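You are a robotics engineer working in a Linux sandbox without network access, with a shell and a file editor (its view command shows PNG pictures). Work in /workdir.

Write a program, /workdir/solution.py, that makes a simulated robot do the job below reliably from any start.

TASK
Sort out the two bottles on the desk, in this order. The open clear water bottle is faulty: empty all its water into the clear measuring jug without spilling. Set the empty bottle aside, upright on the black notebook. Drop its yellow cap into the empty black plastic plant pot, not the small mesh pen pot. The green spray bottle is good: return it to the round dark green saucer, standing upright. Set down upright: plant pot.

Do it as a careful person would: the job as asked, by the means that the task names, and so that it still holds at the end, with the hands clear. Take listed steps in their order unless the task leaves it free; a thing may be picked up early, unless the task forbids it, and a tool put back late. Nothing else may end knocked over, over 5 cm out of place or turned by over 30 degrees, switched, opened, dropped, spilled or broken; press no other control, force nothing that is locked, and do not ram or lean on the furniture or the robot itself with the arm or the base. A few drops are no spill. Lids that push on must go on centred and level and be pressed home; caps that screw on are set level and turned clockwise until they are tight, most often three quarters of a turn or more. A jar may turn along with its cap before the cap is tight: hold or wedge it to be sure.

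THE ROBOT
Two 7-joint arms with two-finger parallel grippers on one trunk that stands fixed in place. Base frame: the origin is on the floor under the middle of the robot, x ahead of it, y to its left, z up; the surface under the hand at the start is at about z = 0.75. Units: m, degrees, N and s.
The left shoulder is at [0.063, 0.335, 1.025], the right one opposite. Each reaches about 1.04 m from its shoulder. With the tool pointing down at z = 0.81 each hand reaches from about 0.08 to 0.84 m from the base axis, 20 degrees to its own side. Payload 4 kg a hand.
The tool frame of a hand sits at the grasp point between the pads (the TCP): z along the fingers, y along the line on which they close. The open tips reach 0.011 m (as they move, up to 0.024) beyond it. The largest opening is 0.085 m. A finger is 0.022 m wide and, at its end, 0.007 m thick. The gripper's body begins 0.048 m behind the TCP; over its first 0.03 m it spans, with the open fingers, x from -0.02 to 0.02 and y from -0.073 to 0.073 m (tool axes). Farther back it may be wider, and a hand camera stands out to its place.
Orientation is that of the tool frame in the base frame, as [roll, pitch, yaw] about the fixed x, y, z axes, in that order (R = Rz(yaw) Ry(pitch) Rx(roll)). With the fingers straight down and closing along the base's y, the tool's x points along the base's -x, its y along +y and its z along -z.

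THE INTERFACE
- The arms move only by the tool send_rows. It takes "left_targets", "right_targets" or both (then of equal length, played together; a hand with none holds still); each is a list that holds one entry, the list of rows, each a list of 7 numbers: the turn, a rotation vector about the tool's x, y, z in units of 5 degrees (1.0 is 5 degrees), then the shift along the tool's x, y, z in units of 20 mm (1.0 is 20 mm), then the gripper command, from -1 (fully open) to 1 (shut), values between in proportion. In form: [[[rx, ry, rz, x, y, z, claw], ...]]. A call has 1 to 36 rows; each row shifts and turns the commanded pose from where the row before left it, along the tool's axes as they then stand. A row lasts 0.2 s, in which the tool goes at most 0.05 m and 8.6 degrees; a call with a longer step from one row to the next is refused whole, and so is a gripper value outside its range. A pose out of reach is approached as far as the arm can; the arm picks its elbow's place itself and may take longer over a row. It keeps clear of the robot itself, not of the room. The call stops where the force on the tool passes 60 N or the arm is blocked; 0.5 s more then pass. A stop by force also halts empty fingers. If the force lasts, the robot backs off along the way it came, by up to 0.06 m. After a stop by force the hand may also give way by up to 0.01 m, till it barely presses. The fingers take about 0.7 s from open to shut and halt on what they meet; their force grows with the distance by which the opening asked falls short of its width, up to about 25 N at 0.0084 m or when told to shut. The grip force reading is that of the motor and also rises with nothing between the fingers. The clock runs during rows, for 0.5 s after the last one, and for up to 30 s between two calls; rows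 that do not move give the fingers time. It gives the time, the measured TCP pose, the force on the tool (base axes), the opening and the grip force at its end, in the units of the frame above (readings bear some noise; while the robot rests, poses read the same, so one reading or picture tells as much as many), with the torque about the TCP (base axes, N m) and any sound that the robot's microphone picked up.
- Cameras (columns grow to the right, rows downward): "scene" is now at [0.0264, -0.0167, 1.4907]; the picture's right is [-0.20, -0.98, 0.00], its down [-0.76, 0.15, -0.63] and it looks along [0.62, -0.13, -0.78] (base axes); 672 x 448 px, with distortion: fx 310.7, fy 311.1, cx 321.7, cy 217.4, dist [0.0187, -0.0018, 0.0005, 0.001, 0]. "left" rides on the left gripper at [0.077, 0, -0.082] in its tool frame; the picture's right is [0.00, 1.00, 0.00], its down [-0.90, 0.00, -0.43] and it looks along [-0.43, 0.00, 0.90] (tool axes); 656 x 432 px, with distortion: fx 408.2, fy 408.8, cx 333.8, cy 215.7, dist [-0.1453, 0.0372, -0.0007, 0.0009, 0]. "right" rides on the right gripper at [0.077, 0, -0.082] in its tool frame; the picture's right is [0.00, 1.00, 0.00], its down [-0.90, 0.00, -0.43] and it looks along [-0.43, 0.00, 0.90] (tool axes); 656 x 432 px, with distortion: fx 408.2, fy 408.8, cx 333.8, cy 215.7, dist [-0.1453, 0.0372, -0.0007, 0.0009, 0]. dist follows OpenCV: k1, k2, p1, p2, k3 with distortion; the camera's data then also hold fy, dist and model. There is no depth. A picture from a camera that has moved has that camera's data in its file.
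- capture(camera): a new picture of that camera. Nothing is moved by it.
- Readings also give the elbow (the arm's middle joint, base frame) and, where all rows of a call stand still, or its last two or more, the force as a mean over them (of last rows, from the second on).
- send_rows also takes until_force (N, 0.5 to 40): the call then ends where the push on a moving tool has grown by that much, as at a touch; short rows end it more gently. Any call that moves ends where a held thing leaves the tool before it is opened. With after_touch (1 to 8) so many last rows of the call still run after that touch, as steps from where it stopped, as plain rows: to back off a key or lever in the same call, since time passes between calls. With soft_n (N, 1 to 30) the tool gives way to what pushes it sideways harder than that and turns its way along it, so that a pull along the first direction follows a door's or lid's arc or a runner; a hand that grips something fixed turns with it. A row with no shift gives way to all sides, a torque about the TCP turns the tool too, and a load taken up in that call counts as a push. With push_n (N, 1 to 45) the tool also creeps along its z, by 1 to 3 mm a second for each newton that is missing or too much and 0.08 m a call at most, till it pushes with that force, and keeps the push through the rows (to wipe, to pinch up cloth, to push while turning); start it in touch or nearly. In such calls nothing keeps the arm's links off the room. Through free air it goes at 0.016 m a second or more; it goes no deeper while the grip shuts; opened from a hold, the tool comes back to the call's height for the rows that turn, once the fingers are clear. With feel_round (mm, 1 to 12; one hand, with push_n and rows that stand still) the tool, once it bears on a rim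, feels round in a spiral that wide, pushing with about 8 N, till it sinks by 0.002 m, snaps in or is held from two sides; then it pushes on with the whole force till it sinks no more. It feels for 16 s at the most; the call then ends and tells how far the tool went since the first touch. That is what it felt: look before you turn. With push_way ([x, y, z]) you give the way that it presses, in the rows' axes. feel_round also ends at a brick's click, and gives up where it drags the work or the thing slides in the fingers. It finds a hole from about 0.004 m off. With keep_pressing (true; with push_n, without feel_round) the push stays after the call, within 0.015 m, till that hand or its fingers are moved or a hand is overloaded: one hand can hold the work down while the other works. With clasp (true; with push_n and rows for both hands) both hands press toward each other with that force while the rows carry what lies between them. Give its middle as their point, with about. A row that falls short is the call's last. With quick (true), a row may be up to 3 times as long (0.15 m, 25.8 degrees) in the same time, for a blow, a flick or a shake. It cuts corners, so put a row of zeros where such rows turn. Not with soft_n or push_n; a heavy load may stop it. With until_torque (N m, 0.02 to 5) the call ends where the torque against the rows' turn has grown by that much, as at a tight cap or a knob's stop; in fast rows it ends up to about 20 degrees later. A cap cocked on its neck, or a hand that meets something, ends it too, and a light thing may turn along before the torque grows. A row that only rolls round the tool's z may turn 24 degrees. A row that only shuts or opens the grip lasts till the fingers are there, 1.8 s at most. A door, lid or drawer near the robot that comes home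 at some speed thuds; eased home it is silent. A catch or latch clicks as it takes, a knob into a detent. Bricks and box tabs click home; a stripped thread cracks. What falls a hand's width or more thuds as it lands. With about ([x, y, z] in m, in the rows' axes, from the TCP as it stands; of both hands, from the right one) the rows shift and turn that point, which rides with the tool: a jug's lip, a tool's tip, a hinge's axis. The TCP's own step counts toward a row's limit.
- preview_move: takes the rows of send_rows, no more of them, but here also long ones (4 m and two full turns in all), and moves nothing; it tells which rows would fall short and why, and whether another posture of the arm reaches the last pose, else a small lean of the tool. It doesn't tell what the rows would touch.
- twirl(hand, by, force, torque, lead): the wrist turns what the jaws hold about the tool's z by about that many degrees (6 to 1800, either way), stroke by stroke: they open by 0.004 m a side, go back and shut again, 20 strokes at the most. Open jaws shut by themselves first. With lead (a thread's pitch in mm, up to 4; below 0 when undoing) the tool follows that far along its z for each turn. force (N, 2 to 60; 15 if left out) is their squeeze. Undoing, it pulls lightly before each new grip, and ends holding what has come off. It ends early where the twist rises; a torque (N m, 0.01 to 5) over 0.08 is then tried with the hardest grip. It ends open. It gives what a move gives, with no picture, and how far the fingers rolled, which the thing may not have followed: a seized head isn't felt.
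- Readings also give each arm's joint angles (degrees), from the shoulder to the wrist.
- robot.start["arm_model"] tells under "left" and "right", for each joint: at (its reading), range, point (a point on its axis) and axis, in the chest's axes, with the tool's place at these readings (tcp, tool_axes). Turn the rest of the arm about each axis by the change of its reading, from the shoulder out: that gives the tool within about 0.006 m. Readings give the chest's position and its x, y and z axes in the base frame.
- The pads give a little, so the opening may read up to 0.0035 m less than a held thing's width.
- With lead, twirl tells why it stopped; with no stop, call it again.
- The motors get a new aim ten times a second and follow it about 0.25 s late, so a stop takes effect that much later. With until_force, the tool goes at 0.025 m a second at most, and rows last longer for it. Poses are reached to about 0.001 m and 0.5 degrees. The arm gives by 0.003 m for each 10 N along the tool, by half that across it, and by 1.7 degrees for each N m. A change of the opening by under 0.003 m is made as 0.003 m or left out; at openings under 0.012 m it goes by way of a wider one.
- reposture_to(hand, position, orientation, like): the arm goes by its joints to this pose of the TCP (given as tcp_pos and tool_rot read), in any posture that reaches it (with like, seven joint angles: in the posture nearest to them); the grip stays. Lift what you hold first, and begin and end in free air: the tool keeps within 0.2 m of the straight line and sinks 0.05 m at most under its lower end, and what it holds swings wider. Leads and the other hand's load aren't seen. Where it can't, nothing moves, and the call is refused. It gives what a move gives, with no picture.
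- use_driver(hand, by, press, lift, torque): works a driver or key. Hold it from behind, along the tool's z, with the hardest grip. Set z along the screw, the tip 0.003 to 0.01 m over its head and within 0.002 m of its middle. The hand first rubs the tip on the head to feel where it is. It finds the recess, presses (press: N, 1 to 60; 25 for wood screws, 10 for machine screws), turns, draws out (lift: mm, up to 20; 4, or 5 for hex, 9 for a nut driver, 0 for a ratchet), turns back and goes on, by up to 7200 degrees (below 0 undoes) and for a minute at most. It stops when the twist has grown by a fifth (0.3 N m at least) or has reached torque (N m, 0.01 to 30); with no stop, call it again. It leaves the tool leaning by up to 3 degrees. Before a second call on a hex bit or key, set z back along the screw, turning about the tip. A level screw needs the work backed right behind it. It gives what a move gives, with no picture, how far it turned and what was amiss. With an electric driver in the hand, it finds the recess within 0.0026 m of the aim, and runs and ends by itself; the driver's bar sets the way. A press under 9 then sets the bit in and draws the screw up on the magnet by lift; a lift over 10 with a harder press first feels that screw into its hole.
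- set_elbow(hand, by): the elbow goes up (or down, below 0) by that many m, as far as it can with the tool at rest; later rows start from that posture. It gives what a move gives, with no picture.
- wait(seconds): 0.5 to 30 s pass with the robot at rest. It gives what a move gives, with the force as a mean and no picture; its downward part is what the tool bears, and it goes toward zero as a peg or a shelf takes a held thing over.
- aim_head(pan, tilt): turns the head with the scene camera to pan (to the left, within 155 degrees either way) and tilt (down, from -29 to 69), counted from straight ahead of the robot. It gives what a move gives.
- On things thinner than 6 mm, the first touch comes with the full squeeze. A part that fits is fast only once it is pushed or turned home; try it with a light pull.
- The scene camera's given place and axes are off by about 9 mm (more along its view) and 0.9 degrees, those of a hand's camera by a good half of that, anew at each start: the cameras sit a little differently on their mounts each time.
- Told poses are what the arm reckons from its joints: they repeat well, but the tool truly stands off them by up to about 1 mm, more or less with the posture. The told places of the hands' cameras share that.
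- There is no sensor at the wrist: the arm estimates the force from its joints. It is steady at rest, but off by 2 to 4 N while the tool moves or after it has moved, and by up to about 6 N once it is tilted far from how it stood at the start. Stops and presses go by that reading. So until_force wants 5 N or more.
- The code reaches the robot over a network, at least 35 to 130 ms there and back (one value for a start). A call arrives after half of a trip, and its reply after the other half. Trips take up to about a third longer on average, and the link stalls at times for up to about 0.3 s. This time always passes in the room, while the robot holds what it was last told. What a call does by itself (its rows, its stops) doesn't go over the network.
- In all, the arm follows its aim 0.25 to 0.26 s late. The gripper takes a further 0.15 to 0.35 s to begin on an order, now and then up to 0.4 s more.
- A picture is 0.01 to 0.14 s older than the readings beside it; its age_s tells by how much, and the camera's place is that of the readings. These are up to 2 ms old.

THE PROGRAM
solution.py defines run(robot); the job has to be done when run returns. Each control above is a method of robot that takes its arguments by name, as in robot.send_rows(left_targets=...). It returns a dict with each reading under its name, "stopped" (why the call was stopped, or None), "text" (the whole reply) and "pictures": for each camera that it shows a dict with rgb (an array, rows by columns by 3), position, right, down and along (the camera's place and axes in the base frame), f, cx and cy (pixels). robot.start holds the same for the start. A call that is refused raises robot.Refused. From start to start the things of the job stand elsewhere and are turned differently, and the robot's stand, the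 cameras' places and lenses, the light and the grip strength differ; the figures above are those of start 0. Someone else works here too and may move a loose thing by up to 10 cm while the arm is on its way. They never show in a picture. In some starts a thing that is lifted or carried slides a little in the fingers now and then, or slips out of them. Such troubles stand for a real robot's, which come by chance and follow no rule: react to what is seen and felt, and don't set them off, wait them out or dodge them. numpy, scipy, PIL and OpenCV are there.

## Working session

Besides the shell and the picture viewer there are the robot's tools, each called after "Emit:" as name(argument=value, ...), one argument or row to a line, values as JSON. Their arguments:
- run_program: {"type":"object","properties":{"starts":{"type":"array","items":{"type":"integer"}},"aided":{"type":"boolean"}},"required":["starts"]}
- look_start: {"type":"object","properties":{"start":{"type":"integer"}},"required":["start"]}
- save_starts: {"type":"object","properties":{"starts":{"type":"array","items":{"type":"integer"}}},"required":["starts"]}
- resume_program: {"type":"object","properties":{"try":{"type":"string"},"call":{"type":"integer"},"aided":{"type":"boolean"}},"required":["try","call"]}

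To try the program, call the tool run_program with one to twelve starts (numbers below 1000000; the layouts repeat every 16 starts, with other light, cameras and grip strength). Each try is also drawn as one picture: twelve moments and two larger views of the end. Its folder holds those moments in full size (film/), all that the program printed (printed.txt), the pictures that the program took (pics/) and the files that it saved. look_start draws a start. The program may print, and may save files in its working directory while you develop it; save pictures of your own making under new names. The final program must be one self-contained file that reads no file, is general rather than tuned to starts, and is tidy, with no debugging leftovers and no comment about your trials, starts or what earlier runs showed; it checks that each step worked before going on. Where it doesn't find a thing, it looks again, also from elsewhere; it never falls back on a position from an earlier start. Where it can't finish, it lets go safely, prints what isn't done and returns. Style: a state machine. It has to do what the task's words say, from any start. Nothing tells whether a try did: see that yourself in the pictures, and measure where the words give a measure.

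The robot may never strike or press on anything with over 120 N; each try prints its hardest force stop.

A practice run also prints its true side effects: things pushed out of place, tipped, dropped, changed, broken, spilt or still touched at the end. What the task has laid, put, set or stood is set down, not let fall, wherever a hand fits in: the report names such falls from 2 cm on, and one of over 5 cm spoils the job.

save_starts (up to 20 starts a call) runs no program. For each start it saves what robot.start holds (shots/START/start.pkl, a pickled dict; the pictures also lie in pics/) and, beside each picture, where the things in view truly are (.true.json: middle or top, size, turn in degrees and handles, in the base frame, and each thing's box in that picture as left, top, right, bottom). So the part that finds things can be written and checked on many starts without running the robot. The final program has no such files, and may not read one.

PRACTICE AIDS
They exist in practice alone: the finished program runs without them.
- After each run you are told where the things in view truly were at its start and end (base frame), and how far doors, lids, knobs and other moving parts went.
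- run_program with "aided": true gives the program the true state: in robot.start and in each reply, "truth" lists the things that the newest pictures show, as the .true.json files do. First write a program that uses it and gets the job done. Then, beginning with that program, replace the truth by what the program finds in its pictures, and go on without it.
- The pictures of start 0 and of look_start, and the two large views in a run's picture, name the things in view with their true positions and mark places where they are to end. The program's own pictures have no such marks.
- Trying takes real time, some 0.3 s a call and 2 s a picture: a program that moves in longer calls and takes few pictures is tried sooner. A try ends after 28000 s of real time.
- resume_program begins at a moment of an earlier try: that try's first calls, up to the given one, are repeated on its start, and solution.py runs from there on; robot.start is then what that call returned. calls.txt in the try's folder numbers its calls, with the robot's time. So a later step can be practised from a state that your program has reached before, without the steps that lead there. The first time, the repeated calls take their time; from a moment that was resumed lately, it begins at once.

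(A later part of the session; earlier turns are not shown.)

View /workdir/view/check_2.jpg

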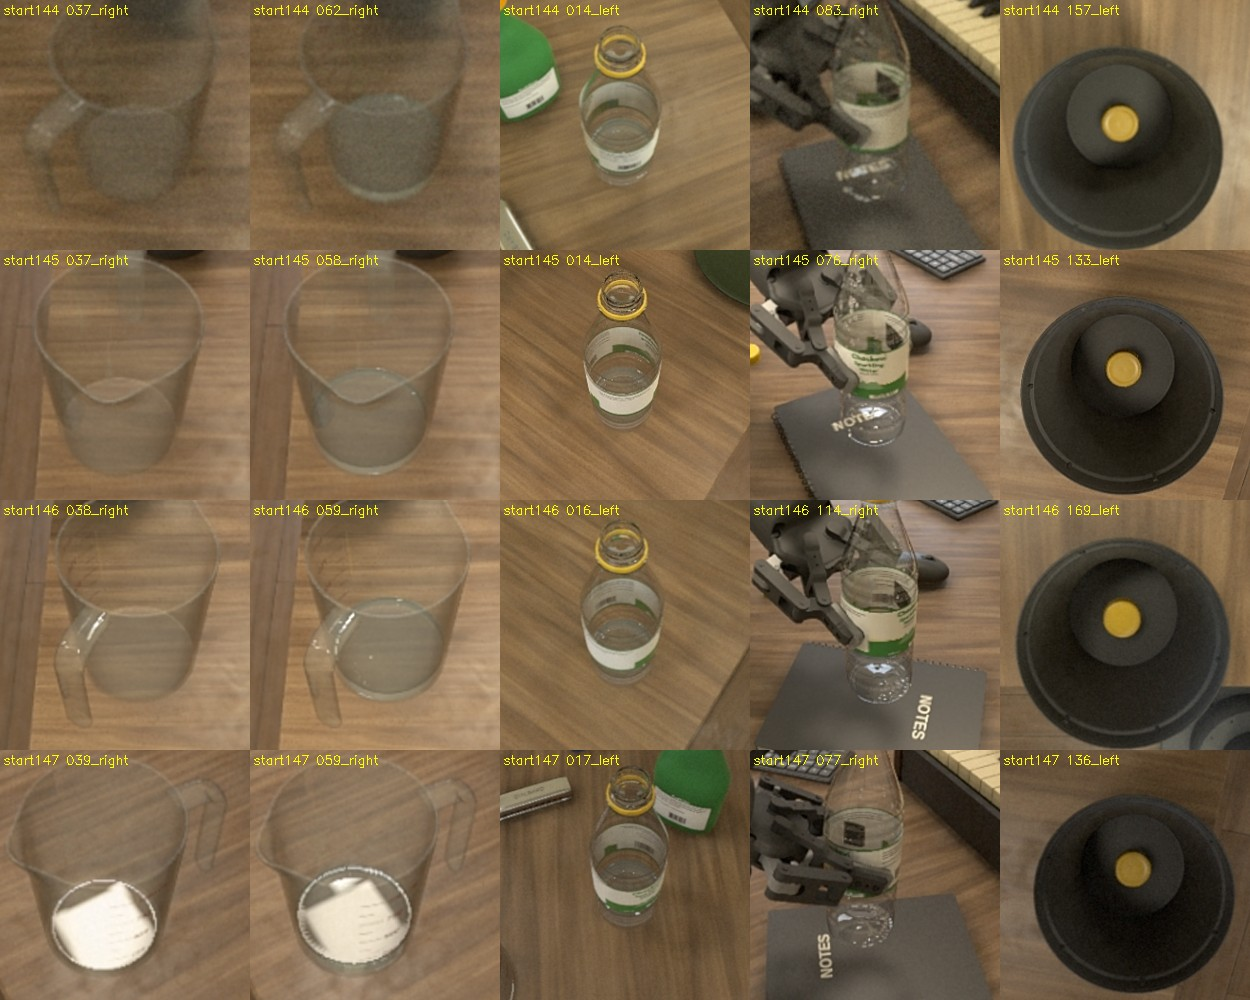

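View /workdir/runs/024_start146/film.png

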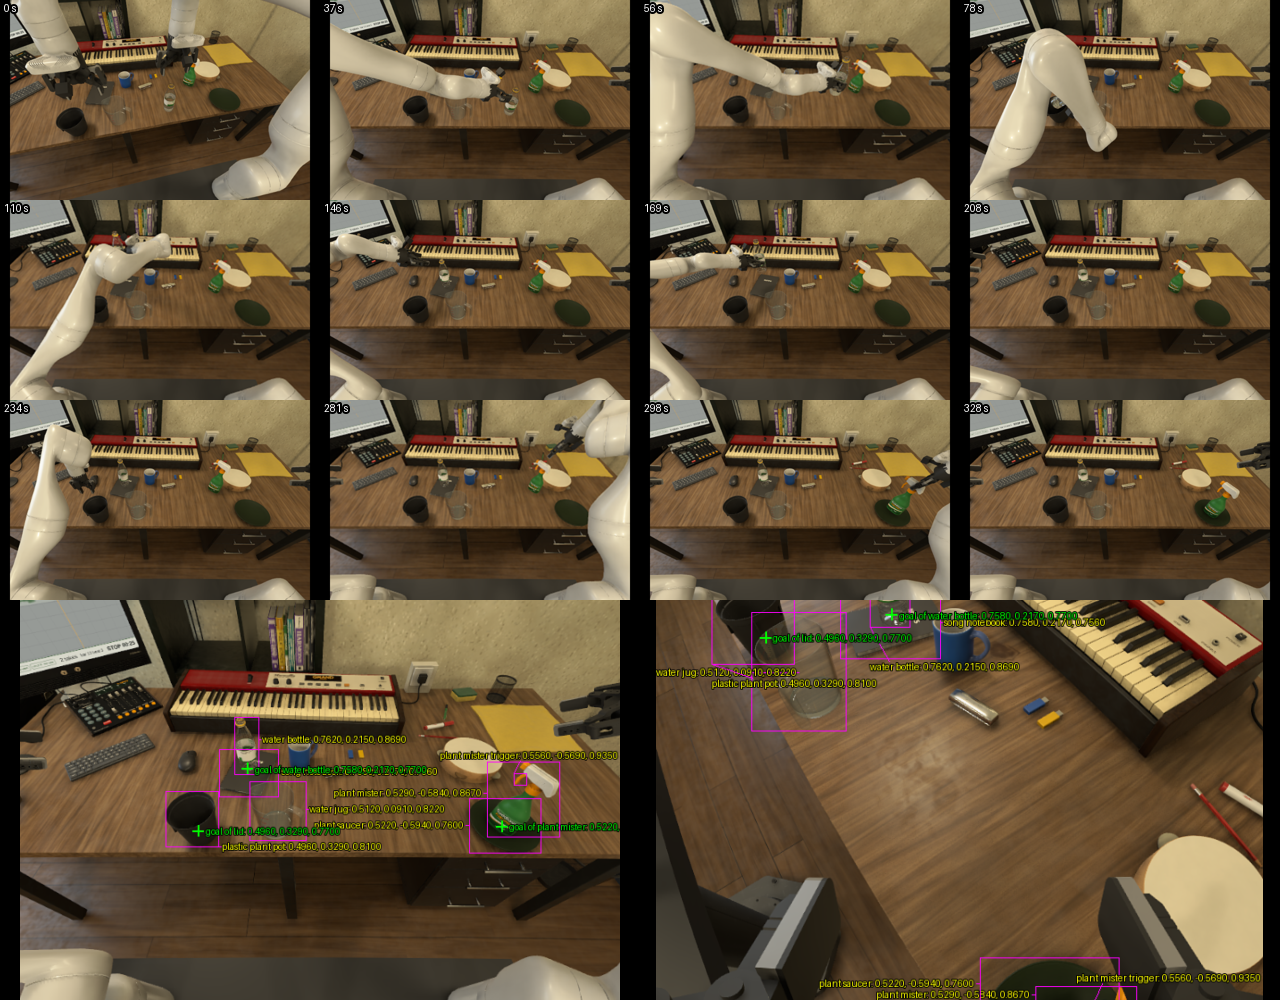

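Emit:
run_program(
  starts=[148,149,150,151,152,153,154,155,156,157,158,159],
)

```text
start 148: the program ran to its end; ended at 283 s after 156 calls; force stops 0; side effects: none; picture: runs/026_start148/film.png
truly, at the start (base frame, m): water bottle middle [0.457, -0.07, 0.856], turned -90.0 degrees; water jug middle [0.573, 0.068, 0.822], turned -2.0 degrees; song notebook middle [0.784, 0.233, 0.756], turned 168.0 degrees; lid middle [0.62, 0.42, 0.756], turned -90.0 degrees; plastic plant pot middle [0.513, 0.241, 0.81], turned 20.0 degrees; plant mister middle [0.765, -0.254, 0.862], turned -176.0 degrees; plant saucer middle [0.507, -0.336, 0.76], turned -4.0 degrees
truly, at the end (base frame, m): water bottle middle [0.782, 0.24, 0.869], turned -60.0 degrees; water jug middle [0.573, 0.068, 0.822], turned -2.0 degrees; song notebook middle [0.784, 0.233, 0.756], turned 168.0 degrees; lid middle [0.513, 0.239, 0.76], turned -108.0 degrees; plastic plant pot middle [0.513, 0.241, 0.81], turned 20.0 degrees; plant mister middle [0.513, -0.331, 0.867], turned -165.0 degrees; plant saucer middle [0.507, -0.336, 0.76], turned -4.0 degrees; plant mister trigger middle [0.543, -0.323, 0.935], turned to -0.0 degrees (shut 0.0, open 20.0)
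truly, parts that move: alt key slides from 0 (shut) to 2 (open) mm: -0 at the start, -0 to -0 on the way, -0 at the end; function key slides from 0 (shut) to 2 (open) mm: -0 at the start, -0 to -0 on the way, -0 at the end; control key slides from 0 (shut) to 2 (open) mm: -0 at the start, -0 to -0 on the way, -0 at the end; space key slides from 0 (shut) to 2 (open) mm: -0 at the start, -0 to -0 on the way, -0 at the end; letter x key slides from 0 (shut) to 2 (open) mm: -0 at the start, -0 to -0 on the way, -0 at the end; letter z key slides from 0 (shut) to 2 (open) mm: -0 at the start, -0 to -0 on the way, -0 at the end; letter c key slides from 0 (shut) to 2 (open) mm: -0 at the start, -0 to -0 on the way, -0 at the end; left shift key slides from 0 (shut) to 2 (open) mm: -0 at the start, -0 to -0 on the way, -0 at the end

start 149: the program ran to its end; ended at 277 s after 155 calls; force stops 0; side effects: none; picture: runs/026_start149/film.png
truly, at the start (base frame, m): water bottle middle [0.569, -0.227, 0.856], turned 141.0 degrees; water jug middle [0.493, 0.09, 0.822], turned -60.0 degrees; song notebook middle [0.714, 0.303, 0.756], turned -5.0 degrees; lid middle [0.57, 0.47, 0.756], turned -90.0 degrees; plastic plant pot middle [0.469, 0.356, 0.81], turned 108.0 degrees; plant mister middle [0.664, -0.346, 0.862], turned 35.0 degrees; plant saucer middle [0.499, -0.57, 0.76], turned 110.0 degrees; plant mister trigger middle [0.639, -0.363, 0.93], turned to -0.0 degrees (shut 0.0, open 20.0)
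truly, at the end (base frame, m): water bottle middle [0.719, 0.311, 0.869], turned 105.0 degrees; water jug middle [0.493, 0.09, 0.822], turned -60.0 degrees; song notebook middle [0.714, 0.303, 0.756], turned -5.0 degrees; lid middle [0.467, 0.354, 0.76], turned -130.0 degrees; plastic plant pot middle [0.469, 0.356, 0.81], turned 108.0 degrees; plant mister middle [0.492, -0.568, 0.867], turned 30.0 degrees; plant saucer middle [0.499, -0.57, 0.76], turned 110.0 degrees; plant mister trigger middle [0.465, -0.583, 0.935], turned to -0.0 degrees (shut 0.0, open 20.0)
truly, parts that move: plant mister trigger turns from 0 (shut) to 20 (open) degrees: -0 at the start, -0 to -0 on the way, -0 at the end; g three piano key turns from 0 (shut) to 2 (open) degrees: -0 at the start, -0 to -0 on the way, -0 at the end; a three piano key turns from 0 (shut) to 2 (open) degrees: -0 at the start, -0 to -0 on the way, -0 at the end; f three piano key turns from 0 (shut) to 2 (open) degrees: -0 at the start, -0 to -0 on the way, -0 at the end; b three piano key turns from 0 (shut) to 2 (open) degrees: -0 at the start, -0 to -0 on the way, -0 at the end; e three piano key turns from 0 (shut) to 2 (open) degrees: -0 at the start, -0 to -0 on the way, -0 at the end; c four piano key turns from 0 (shut) to 2 (open) degrees: -0 at the start, -0 to -0 on the way, -0 at the end; f five piano key turns from 0 (shut) to 2 (open) degrees: -0 at the start, -0 to -0 on the way, -0 at the end

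start 150: the program ran to its end; ended at 281 s after 164 calls; force stops 0; side effects: none; picture: runs/026_start150/film.png
truly, at the start (base frame, m): water bottle middle [0.598, -0.265, 0.856], turned 83.0 degrees; water jug middle [0.555, 0.136, 0.822], turned 109.0 degrees; song notebook middle [0.86, 0.28, 0.756], turned -10.0 degrees; lid middle [0.67, 0.47, 0.756], turned -90.0 degrees; plastic plant pot middle [0.54, 0.393, 0.81], turned -111.0 degrees; plant mister middle [0.752, -0.295, 0.862], turned 0.0 degrees; plant saucer middle [0.622, -0.476, 0.76], turned 106.0 degrees
truly, at the end (base frame, m): water bottle middle [0.862, 0.288, 0.869], turned 148.0 degrees; water jug middle [0.555, 0.136, 0.822], turned 109.0 degrees; song notebook middle [0.86, 0.28, 0.756], turned -10.0 degrees; lid middle [0.54, 0.389, 0.76], turned -64.0 degrees; plastic plant pot middle [0.54, 0.393, 0.81], turned -111.0 degrees; plant mister middle [0.614, -0.473, 0.867], turned 0.0 degrees; plant saucer middle [0.622, -0.476, 0.76], turned 106.0 degrees; plant mister trigger middle [0.583, -0.473, 0.935], turned to -0.0 degrees (shut 0.0, open 20.0)
truly, parts that move: plant mister trigger turns from 0 (shut) to 20 (open) degrees: -0 at the start, -0 to -0 on the way, -0 at the end; g three piano key turns from 0 (shut) to 2 (open) degrees: -0 at the start, -0 to -0 on the way, -0 at the end; a three piano key turns from 0 (shut) to 2 (open) degrees: -0 at the start, -0 to -0 on the way, -0 at the end; f three piano key turns from 0 (shut) to 2 (open) degrees: -0 at the start, -0 to -0 on the way, -0 at the end; b three piano key turns from 0 (shut) to 2 (open) degrees: -0 at the start, -0 to -0 on the way, -0 at the end; e three piano key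 turns from 0 (shut) to 2 (open) degrees: -0 at the start, -0 to -0 on the way, -0 at the end; c four piano key turns from 0 (shut) to 2 (open) degrees: -0 at the start, -0 to -0 on the way, -0 at the end; d three piano key turns from 0 (shut) to 2 (open) degrees: -0 at the start, -0 to -0 on the way, -0 at the end

start 151: the program ran to its end; ended at 327 s after 187 calls; force stops 0; side effects: none; picture: runs/026_start151/film.png
truly, at the start (base frame, m): water bottle middle [0.45, -0.033, 0.856], turned 114.0 degrees; water jug middle [0.503, 0.143, 0.822], turned -127.0 degrees; song notebook middle [0.732, 0.291, 0.756], turned -95.0 degrees; lid middle [0.57, 0.42, 0.756], turned -90.0 degrees; plastic plant pot middle [0.445, 0.331, 0.81], turned 93.0 degrees; plant mister middle [0.792, -0.315, 0.862], turned -24.0 degrees; plant saucer middle [0.478, -0.375, 0.76], turned -136.0 degrees; plant mister trigger middle [0.764, -0.302, 0.93], turned to -0.0 degrees (shut 0.0, open 20.0)
truly, at the end (base frame, m): water bottle middle [0.73, 0.289, 0.869], turned 150.0 degrees; water jug middle [0.503, 0.143, 0.822], turned -127.0 degrees; song notebook middle [0.732, 0.291, 0.756], turned -95.0 degrees; lid middle [0.446, 0.33, 0.76], turned -117.0 degrees; plastic plant pot middle [0.445, 0.331, 0.81], turned 93.0 degrees; plant mister middle [0.475, -0.371, 0.867], turned -60.0 degrees; plant saucer middle [0.478, -0.375, 0.76], turned -136.0 degrees; plant mister trigger middle [0.459, -0.344, 0.935], turned to -0.0 degrees (shut 0.0, open 20.0)
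truly, parts that move: plant mister trigger turns from 0 (shut) to 20 (open) degrees: -0 at the start, -0 to -0 on the way, -0 at the end; f two piano key turns from 0 (shut) to 2 (open) degrees: -0 at the start, -0 to -0 on the way, -0 at the end; g two piano key turns from 0 (shut) to 2 (open) degrees: -0 at the start, -0 to -0 on the way, -0 at the end; e two piano key turns from 0 (shut) to 2 (open) degrees: -0 at the start, -0 to -0 on the way, -0 at the end; a two piano key turns from 0 (shut) to 2 (open) degrees: -0 at the start, -0 to -0 on the way, -0 at the end; d two piano key turns from 0 (shut) to 2 (open) degrees: -0 at the start, -0 to -0 on the way, -0 at the end; b two piano key turns from 0 (shut) to 2 (open) degrees: -0 at the start, -0 to -0 on the way, -0 at the end; c two piano key turns from 0 (shut) to 2 (open) degrees: -0 at the start, -0 to -0 on the way, -0 at the end
take_sprayer: the right hand was stopped: stopped in row 4 (right hand): the held thing left the tool; the commanded pose is now the measured one

start 152: the program ran to its end; ended at 271 s after 151 calls; force stops 0; side effects: none; picture: runs/026_start152/film.png
truly, at the start (base frame, m): water bottle middle [0.557, -0.32, 0.856], turned 31.0 degrees; water jug middle [0.527, 0.016, 0.822], turned 174.0 degrees; song notebook middle [0.779, 0.199, 0.756], turned -90.0 degrees; lid middle [0.62, 0.42, 0.756], turned -90.0 degrees; plastic plant pot middle [0.566, 0.257, 0.81], turned 82.0 degrees; plant mister middle [0.866, -0.347, 0.862], turned 80.0 degrees; plant saucer middle [0.51, -0.603, 0.76], turned 101.0 degrees
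truly, at the end (base frame, m): water bottle middle [0.776, 0.199, 0.869], turned 31.0 degrees; water jug middle [0.527, 0.016, 0.822], turned 174.0 degrees; song notebook middle [0.779, 0.199, 0.756], turned -90.0 degrees; plastic plant pot middle [0.566, 0.257, 0.81], turned 82.0 degrees; plant mister middle [0.502, -0.605, 0.867], turned 60.0 degrees; plant saucer middle [0.51, -0.603, 0.76], turned 101.0 degrees; plant mister trigger middle [0.487, -0.631, 0.935], turned to -0.0 degrees (shut 0.0, open 20.0)
truly, parts that move: plant mister trigger turns from 0 (shut) to 20 (open) degrees: -0 at the start, -0 to -0 on the way, -0 at the end; b three piano key turns from 0 (shut) to 2 (open) degrees: -0 at the start, -0 to -0 on the way, -0 at the end; a three piano key turns from 0 (shut) to 2 (open) degrees: -0 at the start, -0 to -0 on the way, -0 at the end; c four piano key turns from 0 (shut) to 2 (open) degrees: -0 at the start, -0 to -0 on the way, -0 at the end; g three piano key turns from 0 (shut) to 2 (open) degrees: -0 at the start, -0 to -0 on the way, -0 at the end; d four piano key turns from 0 (shut) to 2 (open) degrees: -0 at the start, -0 to -0 on the way, -0 at the end; f three piano key turns from 0 (shut) to 2 (open) degrees: -0 at the start, -0 to -0 on the way, -0 at the end; e four piano key turns from 0 (shut) to 2 (open) degrees: -0 at the start, -0 to -0 on the way, -0 at the end

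start 153: the program ran to its end; ended at 329 s after 187 calls; force stops 0; side effects: none; picture: runs/026_start153/film.png
truly, at the start (base frame, m): water bottle middle [0.525, -0.321, 0.856], turned 135.0 degrees; water jug middle [0.579, 0.047, 0.822], turned 38.0 degrees; song notebook middle [0.86, 0.23, 0.756], turned -10.0 degrees; lid middle [0.67, 0.42, 0.756], turned -90.0 degrees; plastic plant pot middle [0.598, 0.239, 0.81], turned -104.0 degrees; plant mister middle [0.858, -0.328, 0.862], turned -173.0 degrees; plant saucer middle [0.591, -0.53, 0.76], turned -15.0 degrees
truly, at the end (base frame, m): water bottle middle [0.859, 0.236, 0.869], turned 161.0 degrees; water jug middle [0.579, 0.047, 0.822], turned 38.0 degrees; song notebook middle [0.86, 0.23, 0.756], turned -10.0 degrees; plastic plant pot middle [0.598, 0.239, 0.81], turned -104.0 degrees; plant mister middle [0.603, -0.53, 0.867], turned 165.0 degrees; plant saucer middle [0.591, -0.53, 0.76], turned -15.0 degrees; plant mister trigger middle [0.633, -0.538, 0.935], turned to -0.0 degrees (shut 0.0, open 20.0)
truly, parts that move: plant mister trigger turns from 0 (shut) to 20 (open) degrees: -0 at the start, -0 to -0 on the way, -0 at the end; g three piano key turns from 0 (shut) to 2 (open) degrees: -0 at the start, -0 to -0 on the way, -0 at the end; a three piano key turns from 0 (shut) to 2 (open) degrees: -0 at the start, -0 to -0 on the way, -0 at the end; f three piano key turns from 0 (shut) to 2 (open) degrees: -0 at the start, -0 to -0 on the way, -0 at the end; b three piano key turns from 0 (shut) to 2 (open) degrees: -0 at the start, -0 to -0 on the way, -0 at the end; e three piano key turns from 0 (shut) to 2 (open) degrees: -0 at the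 start, -0 to -0 on the way, -0 at the end; c four piano key turns from 0 (shut) to 2 (open) degrees: -0 at the start, -0 to -0 on the way, -0 at the end; d three piano key turns from 0 (shut) to 2 (open) degrees: -0 at the start, -0 to -0 on the way, -0 at the end
stand_bottle: the left hand was stopped: stopped in row 4 (left hand): the held thing left the tool; the commanded pose is now the measured one

start 154: the program ran to its end; ended at 291 s after 160 calls; force stops 0; side effects: none; picture: runs/026_start154/film.png
truly, at the start (base frame, m): water bottle middle [0.468, -0.079, 0.856], turned -139.0 degrees; water jug middle [0.516, 0.173, 0.822], turned 23.0 degrees; song notebook middle [0.76, 0.23, 0.756], turned -10.0 degrees; lid middle [0.57, 0.42, 0.756], turned -90.0 degrees; plastic plant pot middle [0.457, 0.4, 0.81], turned -78.0 degrees; plant mister middle [0.764, -0.422, 0.862], turned 84.0 degrees; plant saucer middle [0.478, -0.378, 0.76], turned -104.0 degrees
truly, at the end (base frame, m): water bottle middle [0.764, 0.232, 0.869], turned -60.0 degrees; water jug middle [0.516, 0.173, 0.822], turned 23.0 degrees; song notebook middle [0.76, 0.23, 0.756], turned -10.0 degrees; lid middle [0.474, 0.402, 0.76], turned -156.0 degrees; plastic plant pot middle [0.457, 0.4, 0.81], turned -78.0 degrees; plant mister middle [0.475, -0.387, 0.867], turned 90.0 degrees; plant saucer middle [0.478, -0.378, 0.76], turned -104.0 degrees; plant mister trigger middle [0.475, -0.417, 0.935], turned to -0.0 degrees (shut 0.0, open 20.0); tambourine middle [0.755, -0.59, 0.774], turned -90.0 degrees; computer mouse middle [0.75, 0.45, 0.769], turned -82.0 degrees
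truly, parts that move: plant mister trigger turns from 0 (shut) to 20 (open) degrees: -0 at the start, -0 to -0 on the way, -0 at the end; a three piano key turns from 0 (shut) to 2 (open) degrees: -0 at the start, -0 to -0 on the way, -0 at the end; g three piano key turns from 0 (shut) to 2 (open) degrees: -0 at the start, -0 to -0 on the way, -0 at the end; b three piano key turns from 0 (shut) to 2 (open) degrees: -0 at the start, -0 to -0 on the way, -0 at the end; f three piano key turns from 0 (shut) to 2 (open) degrees: -0 at the start, -0 to -0 on the way, -0 at the end; c four piano key turns from 0 (shut) to 2 (open) degrees: -0 at the start, -0 to -0 on the way, -0 at the end; e three piano key turns from 0 (shut) to 2 (open) degrees: -0 at the start, -0 to -0 on the way, -0 at the end; d four piano key turns from 0 (shut) to 2 (open) degrees: -0 at the start, -0 to -0 on the way, -0 at the end

start 155: the program ran to its end; ended at 286 s after 160 calls; force stops 0; side effects: none; picture: runs/026_start155/film.png
truly, at the start (base frame, m): water bottle middle [0.703, -0.205, 0.856], turned 168.0 degrees; water jug middle [0.591, 0.076, 0.822], turned -150.0 degrees; song notebook middle [0.839, 0.303, 0.756], turned 96.0 degrees; lid middle [0.67, 0.47, 0.756], turned -90.0 degrees; plastic plant pot middle [0.568, 0.328, 0.81], turned 28.0 degrees; plant mister middle [0.884, -0.345, 0.862], turned 134.0 degrees; plant saucer middle [0.57, -0.394, 0.76], turned 74.0 degrees
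truly, at the end (base frame, m): water bottle middle [0.837, 0.312, 0.869], turned 172.0 degrees; water jug middle [0.591, 0.076, 0.822], turned -150.0 degrees; song notebook middle [0.839, 0.303, 0.756], turned 96.0 degrees; lid middle [0.566, 0.326, 0.76], turned -128.0 degrees; plastic plant pot middle [0.568, 0.328, 0.81], turned 28.0 degrees; plant mister middle [0.571, -0.4, 0.867], turned 105.0 degrees; plant saucer middle [0.57, -0.394, 0.76], turned 74.0 degrees; plant mister trigger middle [0.579, -0.43, 0.935], turned to -0.0 degrees (shut 0.0, open 20.0)
truly, parts that move: plant mister trigger turns from 0 (shut) to 20 (open) degrees: -0 at the start, -0 to -0 on the way, -0 at the end; g six piano key turns from 0 (shut) to 2 (open) degrees: -0 at the start, -0 to -0 on the way, -0 at the end; f six piano key turns from 0 (shut) to 2 (open) degrees: -0 at the start, -0 to -0 on the way, -0 at the end; a six piano key turns from 0 (shut) to 2 (open) degrees: -0 at the start, -0 to -0 on the way, -0 at the end; e six piano key turns from 0 (shut) to 2 (open) degrees: -0 at the start, -0 to -0 on the way, -0 at the end; d six piano key turns from 0 (shut) to 2 (open) degrees: -0 at the start, -0 to -0 on the way, -0 at the end; b six piano key turns from 0 (shut) to 2 (open) degrees: -0 at the start, -0 to -0 on the way, -0 at the end; f three piano key turns from 0 (shut) to 2 (open) degrees: -0 at the start, -0 to -0 on the way, -0 at the end

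start 156: the program ran to its end; ended at 269 s after 155 calls; force stops 0; side effects: none; picture: runs/026_start156/film.png
truly, at the start (base frame, m): water bottle middle [0.658, -0.256, 0.856], turned -135.0 degrees; water jug middle [0.603, 0.044, 0.822], turned -121.0 degrees; song notebook middle [0.823, 0.196, 0.756], turned 7.0 degrees; plastic plant pot middle [0.503, 0.273, 0.81], turned -6.0 degrees; plant mister middle [0.862, -0.476, 0.862], turned -157.0 degrees; plant saucer middle [0.538, -0.564, 0.76], turned 168.0 degrees
truly, at the end (base frame, m): water bottle middle [0.826, 0.201, 0.869], turned -125.0 degrees; water jug middle [0.603, 0.044, 0.822], turned -121.0 degrees; song notebook middle [0.823, 0.196, 0.756], turned 7.0 degrees; lid middle [0.501, 0.273, 0.76], turned -77.0 degrees; plastic plant pot middle [0.503, 0.273, 0.81], turned -6.0 degrees; plant mister middle [0.545, -0.556, 0.867], turned -150.0 degrees; plant saucer middle [0.538, -0.564, 0.76], turned 168.0 degrees; plant mister trigger middle [0.571, -0.54, 0.935], turned to -0.0 degrees (shut 0.0, open 20.0)
truly, parts that move: plant mister trigger turns from 0 (shut) to 20 (open) degrees: -0 at the start, -0 to -0 on the way, -0 at the end; d six piano key turns from 0 (shut) to 2 (open) degrees: -0 at the start, -0 to -0 on the way, -0 at the end; e six piano key turns from 0 (shut) to 2 (open) degrees: -0 at the start, -0 to -0 on the way, -0 at the end; c six piano key turns from 0 (shut) to 2 (open) degrees: -0 at the start, -0 to -0 on the way, -0 at the end; f six piano key turns from 0 (shut) to 2 (open) degrees: -0 at the start, -0 to -0 on the way, -0 at the end; b five piano key turns from 0 (shut) to 2 (open) degrees: -0 at the start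, -0 to -0 on the way, -0 at the end; g six piano key turns from 0 (shut) to 2 (open) degrees: -0 at the start, -0 to -0 on the way, -0 at the end; g three piano key turns from 0 (shut) to 2 (open) degrees: -0 at the start, -0 to -0 on the way, -0 at the end

start 157: the program ran to its end; ended at 304 s after 176 calls; force stops 0; side effects: none; picture: runs/026_start157/film.png
truly, at the start (base frame, m): water bottle middle [0.426, -0.038, 0.856], turned -119.0 degrees; water jug middle [0.536, 0.122, 0.822], turned -62.0 degrees; song notebook middle [0.734, 0.329, 0.756], turned -5.0 degrees; lid middle [0.57, 0.47, 0.756], turned -90.0 degrees; plastic plant pot middle [0.442, 0.421, 0.81], turned 171.0 degrees; plant mister middle [0.724, -0.336, 0.862], turned -22.0 degrees; plant saucer middle [0.525, -0.237, 0.76], turned -110.0 degrees
truly, at the end (base frame, m): water bottle middle [0.737, 0.334, 0.869], turned -124.0 degrees; water jug middle [0.536, 0.122, 0.822], turned -62.0 degrees; song notebook middle [0.734, 0.329, 0.756], turned -5.0 degrees; lid middle [0.552, 0.41, 0.76], turned -144.0 degrees; plastic plant pot middle [0.537, 0.4, 0.81], turned 172.0 degrees; plant mister middle [0.517, -0.233, 0.867], turned -15.0 degrees; plant saucer middle [0.525, -0.237, 0.76], turned -110.0 degrees; plant mister trigger middle [0.487, -0.225, 0.935], turned to -0.0 degrees (shut 0.0, open 20.0); tambourine middle [0.755, -0.541, 0.774], turned -90.0 degrees; computer mouse middle [0.75, 0.5, 0.769], turned -82.0 degrees
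truly, parts that move: plant mister trigger turns from 0 (shut) to 20 (open) degrees: -0 at the start, -0 to -0 on the way, -0 at the end; alt key slides from 0 (shut) to 2 (open) mm: -0 at the start, -0 to -0 on the way, -0 at the end; function key slides from 0 (shut) to 2 (open) mm: -0 at the start, -0 to -0 on the way, -0 at the end; control key slides from 0 (shut) to 2 (open) mm: -0 at the start, -0 to -0 on the way, -0 at the end; space key slides from 0 (shut) to 2 (open) mm: -0 at the start, -0 to -0 on the way, -0 at the end; left shift key slides from 0 (shut) to 2 (open) mm: -0 at the start, -0 to -0 on the way, -0 at the end; home key slides from 0 (shut) to 2 (open) mm: -0 at the start, -0 to -0 on the way, -0 at the end; left arrow key slides from 0 (shut) to 2 (open) mm: -0 at the start, -0 to -0 on the way, -0 at the end
take_cap: the pot has moved

start 158: the program ran to its end; ended at 272 s after 159 calls; force stops 0; side effects: none; picture: runs/026_start158/film.png
truly, at the start (base frame, m): water bottle middle [0.471, -0.332, 0.856], turned 76.0 degrees; water jug middle [0.507, -0.019, 0.822], turned 146.0 degrees; song notebook middle [0.74, 0.205, 0.756], turned 10.0 degrees; lid middle [0.57, 0.37, 0.756], turned -90.0 degrees; plastic plant pot middle [0.444, 0.309, 0.81], turned -93.0 degrees; plant mister middle [0.814, -0.325, 0.862], turned 135.0 degrees; plant saucer middle [0.482, -0.568, 0.76], turned -12.0 degrees
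truly, at the end (base frame, m): water bottle middle [0.739, 0.211, 0.869], turned 142.0 degrees; water jug middle [0.507, -0.019, 0.822], turned 146.0 degrees; song notebook middle [0.74, 0.205, 0.756], turned 10.0 degrees; lid middle [0.444, 0.31, 0.76], turned -116.0 degrees; plastic plant pot middle [0.444, 0.309, 0.81], turned -93.0 degrees; plant mister middle [0.481, -0.574, 0.867], turned 90.0 degrees; plant saucer middle [0.482, -0.568, 0.76], turned -12.0 degrees; plant mister trigger middle [0.481, -0.605, 0.935], turned to -0.0 degrees (shut 0.0, open 20.0)
truly, parts that move: plant mister trigger turns from 0 (shut) to 20 (open) degrees: -0 at the start, -0 to -0 on the way, -0 at the end; g three piano key turns from 0 (shut) to 2 (open) degrees: -0 at the start, -0 to -0 on the way, -0 at the end; f three piano key turns from 0 (shut) to 2 (open) degrees: -0 at the start, -0 to -0 on the way, -0 at the end; a three piano key turns from 0 (shut) to 2 (open) degrees: -0 at the start, -0 to -0 on the way, -0 at the end; e three piano key turns from 0 (shut) to 2 (open) degrees: -0 at the start, -0 to -0 on the way, -0 at the end; d three piano key turns from 0 (shut) to 2 (open) degrees: -0 at the start, -0 to -0 on the way, -0 at the end; b three piano key turns from 0 (shut) to 2 (open) degrees: -0 at the start, -0 to -0 on the way, -0 at the end; c three piano key turns from 0 (shut) to 2 (open) degrees: -0 at the start, -0 to -0 on the way, -0 at the end

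start 159: the program ran to its end; ended at 281 s after 155 calls; force stops 0; side effects: none; picture: runs/026_start159/film.png
truly, at the start (base frame, m): water bottle middle [0.607, -0.075, 0.856], turned -146.0 degrees; water jug middle [0.611, 0.093, 0.822], turned 104.0 degrees; song notebook middle [0.81, 0.23, 0.756], turned -10.0 degrees; lid middle [0.62, 0.42, 0.756], turned -90.0 degrees; plastic plant pot middle [0.517, 0.279, 0.81], turned -172.0 degrees; plant mister middle [0.823, -0.38, 0.862], turned -165.0 degrees; plant saucer middle [0.572, -0.298, 0.76], turned 88.0 degrees
truly, at the end (base frame, m): water bottle middle [0.815, 0.234, 0.869], turned -171.0 degrees; water jug middle [0.611, 0.093, 0.822], turned 104.0 degrees; song notebook middle [0.81, 0.23, 0.756], turned -10.0 degrees; lid middle [0.516, 0.276, 0.76], turned -86.0 degrees; plastic plant pot middle [0.517, 0.279, 0.81], turned -172.0 degrees; plant mister middle [0.578, -0.285, 0.867], turned -136.0 degrees; plant saucer middle [0.572, -0.298, 0.76], turned 88.0 degrees; plant mister trigger middle [0.6, -0.264, 0.935], turned to -0.0 degrees (shut 0.0, open 20.0)
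truly, parts that move: plant mister trigger turns from 0 (shut) to 20 (open) degrees: -0 at the start, -0 to -0 on the way, -0 at the end; g five piano key turns from 0 (shut) to 2 (open) degrees: -0 at the start, -0 to -0 on the way, -0 at the end; f five piano key turns from 0 (shut) to 2 (open) degrees: -0 at the start, -0 to -0 on the way, -0 at the end; a five piano key turns from 0 (shut) to 2 (open) degrees: -0 at the start, -0 to -0 on the way, -0 at the end; e five piano key turns from 0 (shut) to 2 (open) degrees: -0 at the start, -0 to -0 on the way, -0 at the end; g three piano key turns from 0 (shut) to 2 (open) degrees: -0 at the start, -0 to -0 on the way, -0 at the end; a three piano key turns from 0 (shut) to 2 (open) degrees: -0 at the start, -0 to -0 on the way, -0 at the end; f three piano key turns from 0 (shut) to 2 (open) degrees: -0 at the start, -0 to -0 on the way, -0 at the end
```

```bash
cd /workdir; cp solution.py old/solution_026.py; cp -r src old/src_026; python3 tools/check.py 026 157:pot=0.537,0.4; python3 - <<'E'
import cv2,numpy as np
ims=[cv2.resize(cv2.imread(f'view/check_{i}.jpg'),None,fx=.72,fy=.72,interpolation=cv2.INTER_AREA) for i in range(3)]
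cv2.imwrite('view/check_all.jpg',np.hstack([np.vstack([ims[0],ims[1][:360]]),np.vstack([ims[1][360:],ims[2]])]),[1,90])
E
```

```text
12
```

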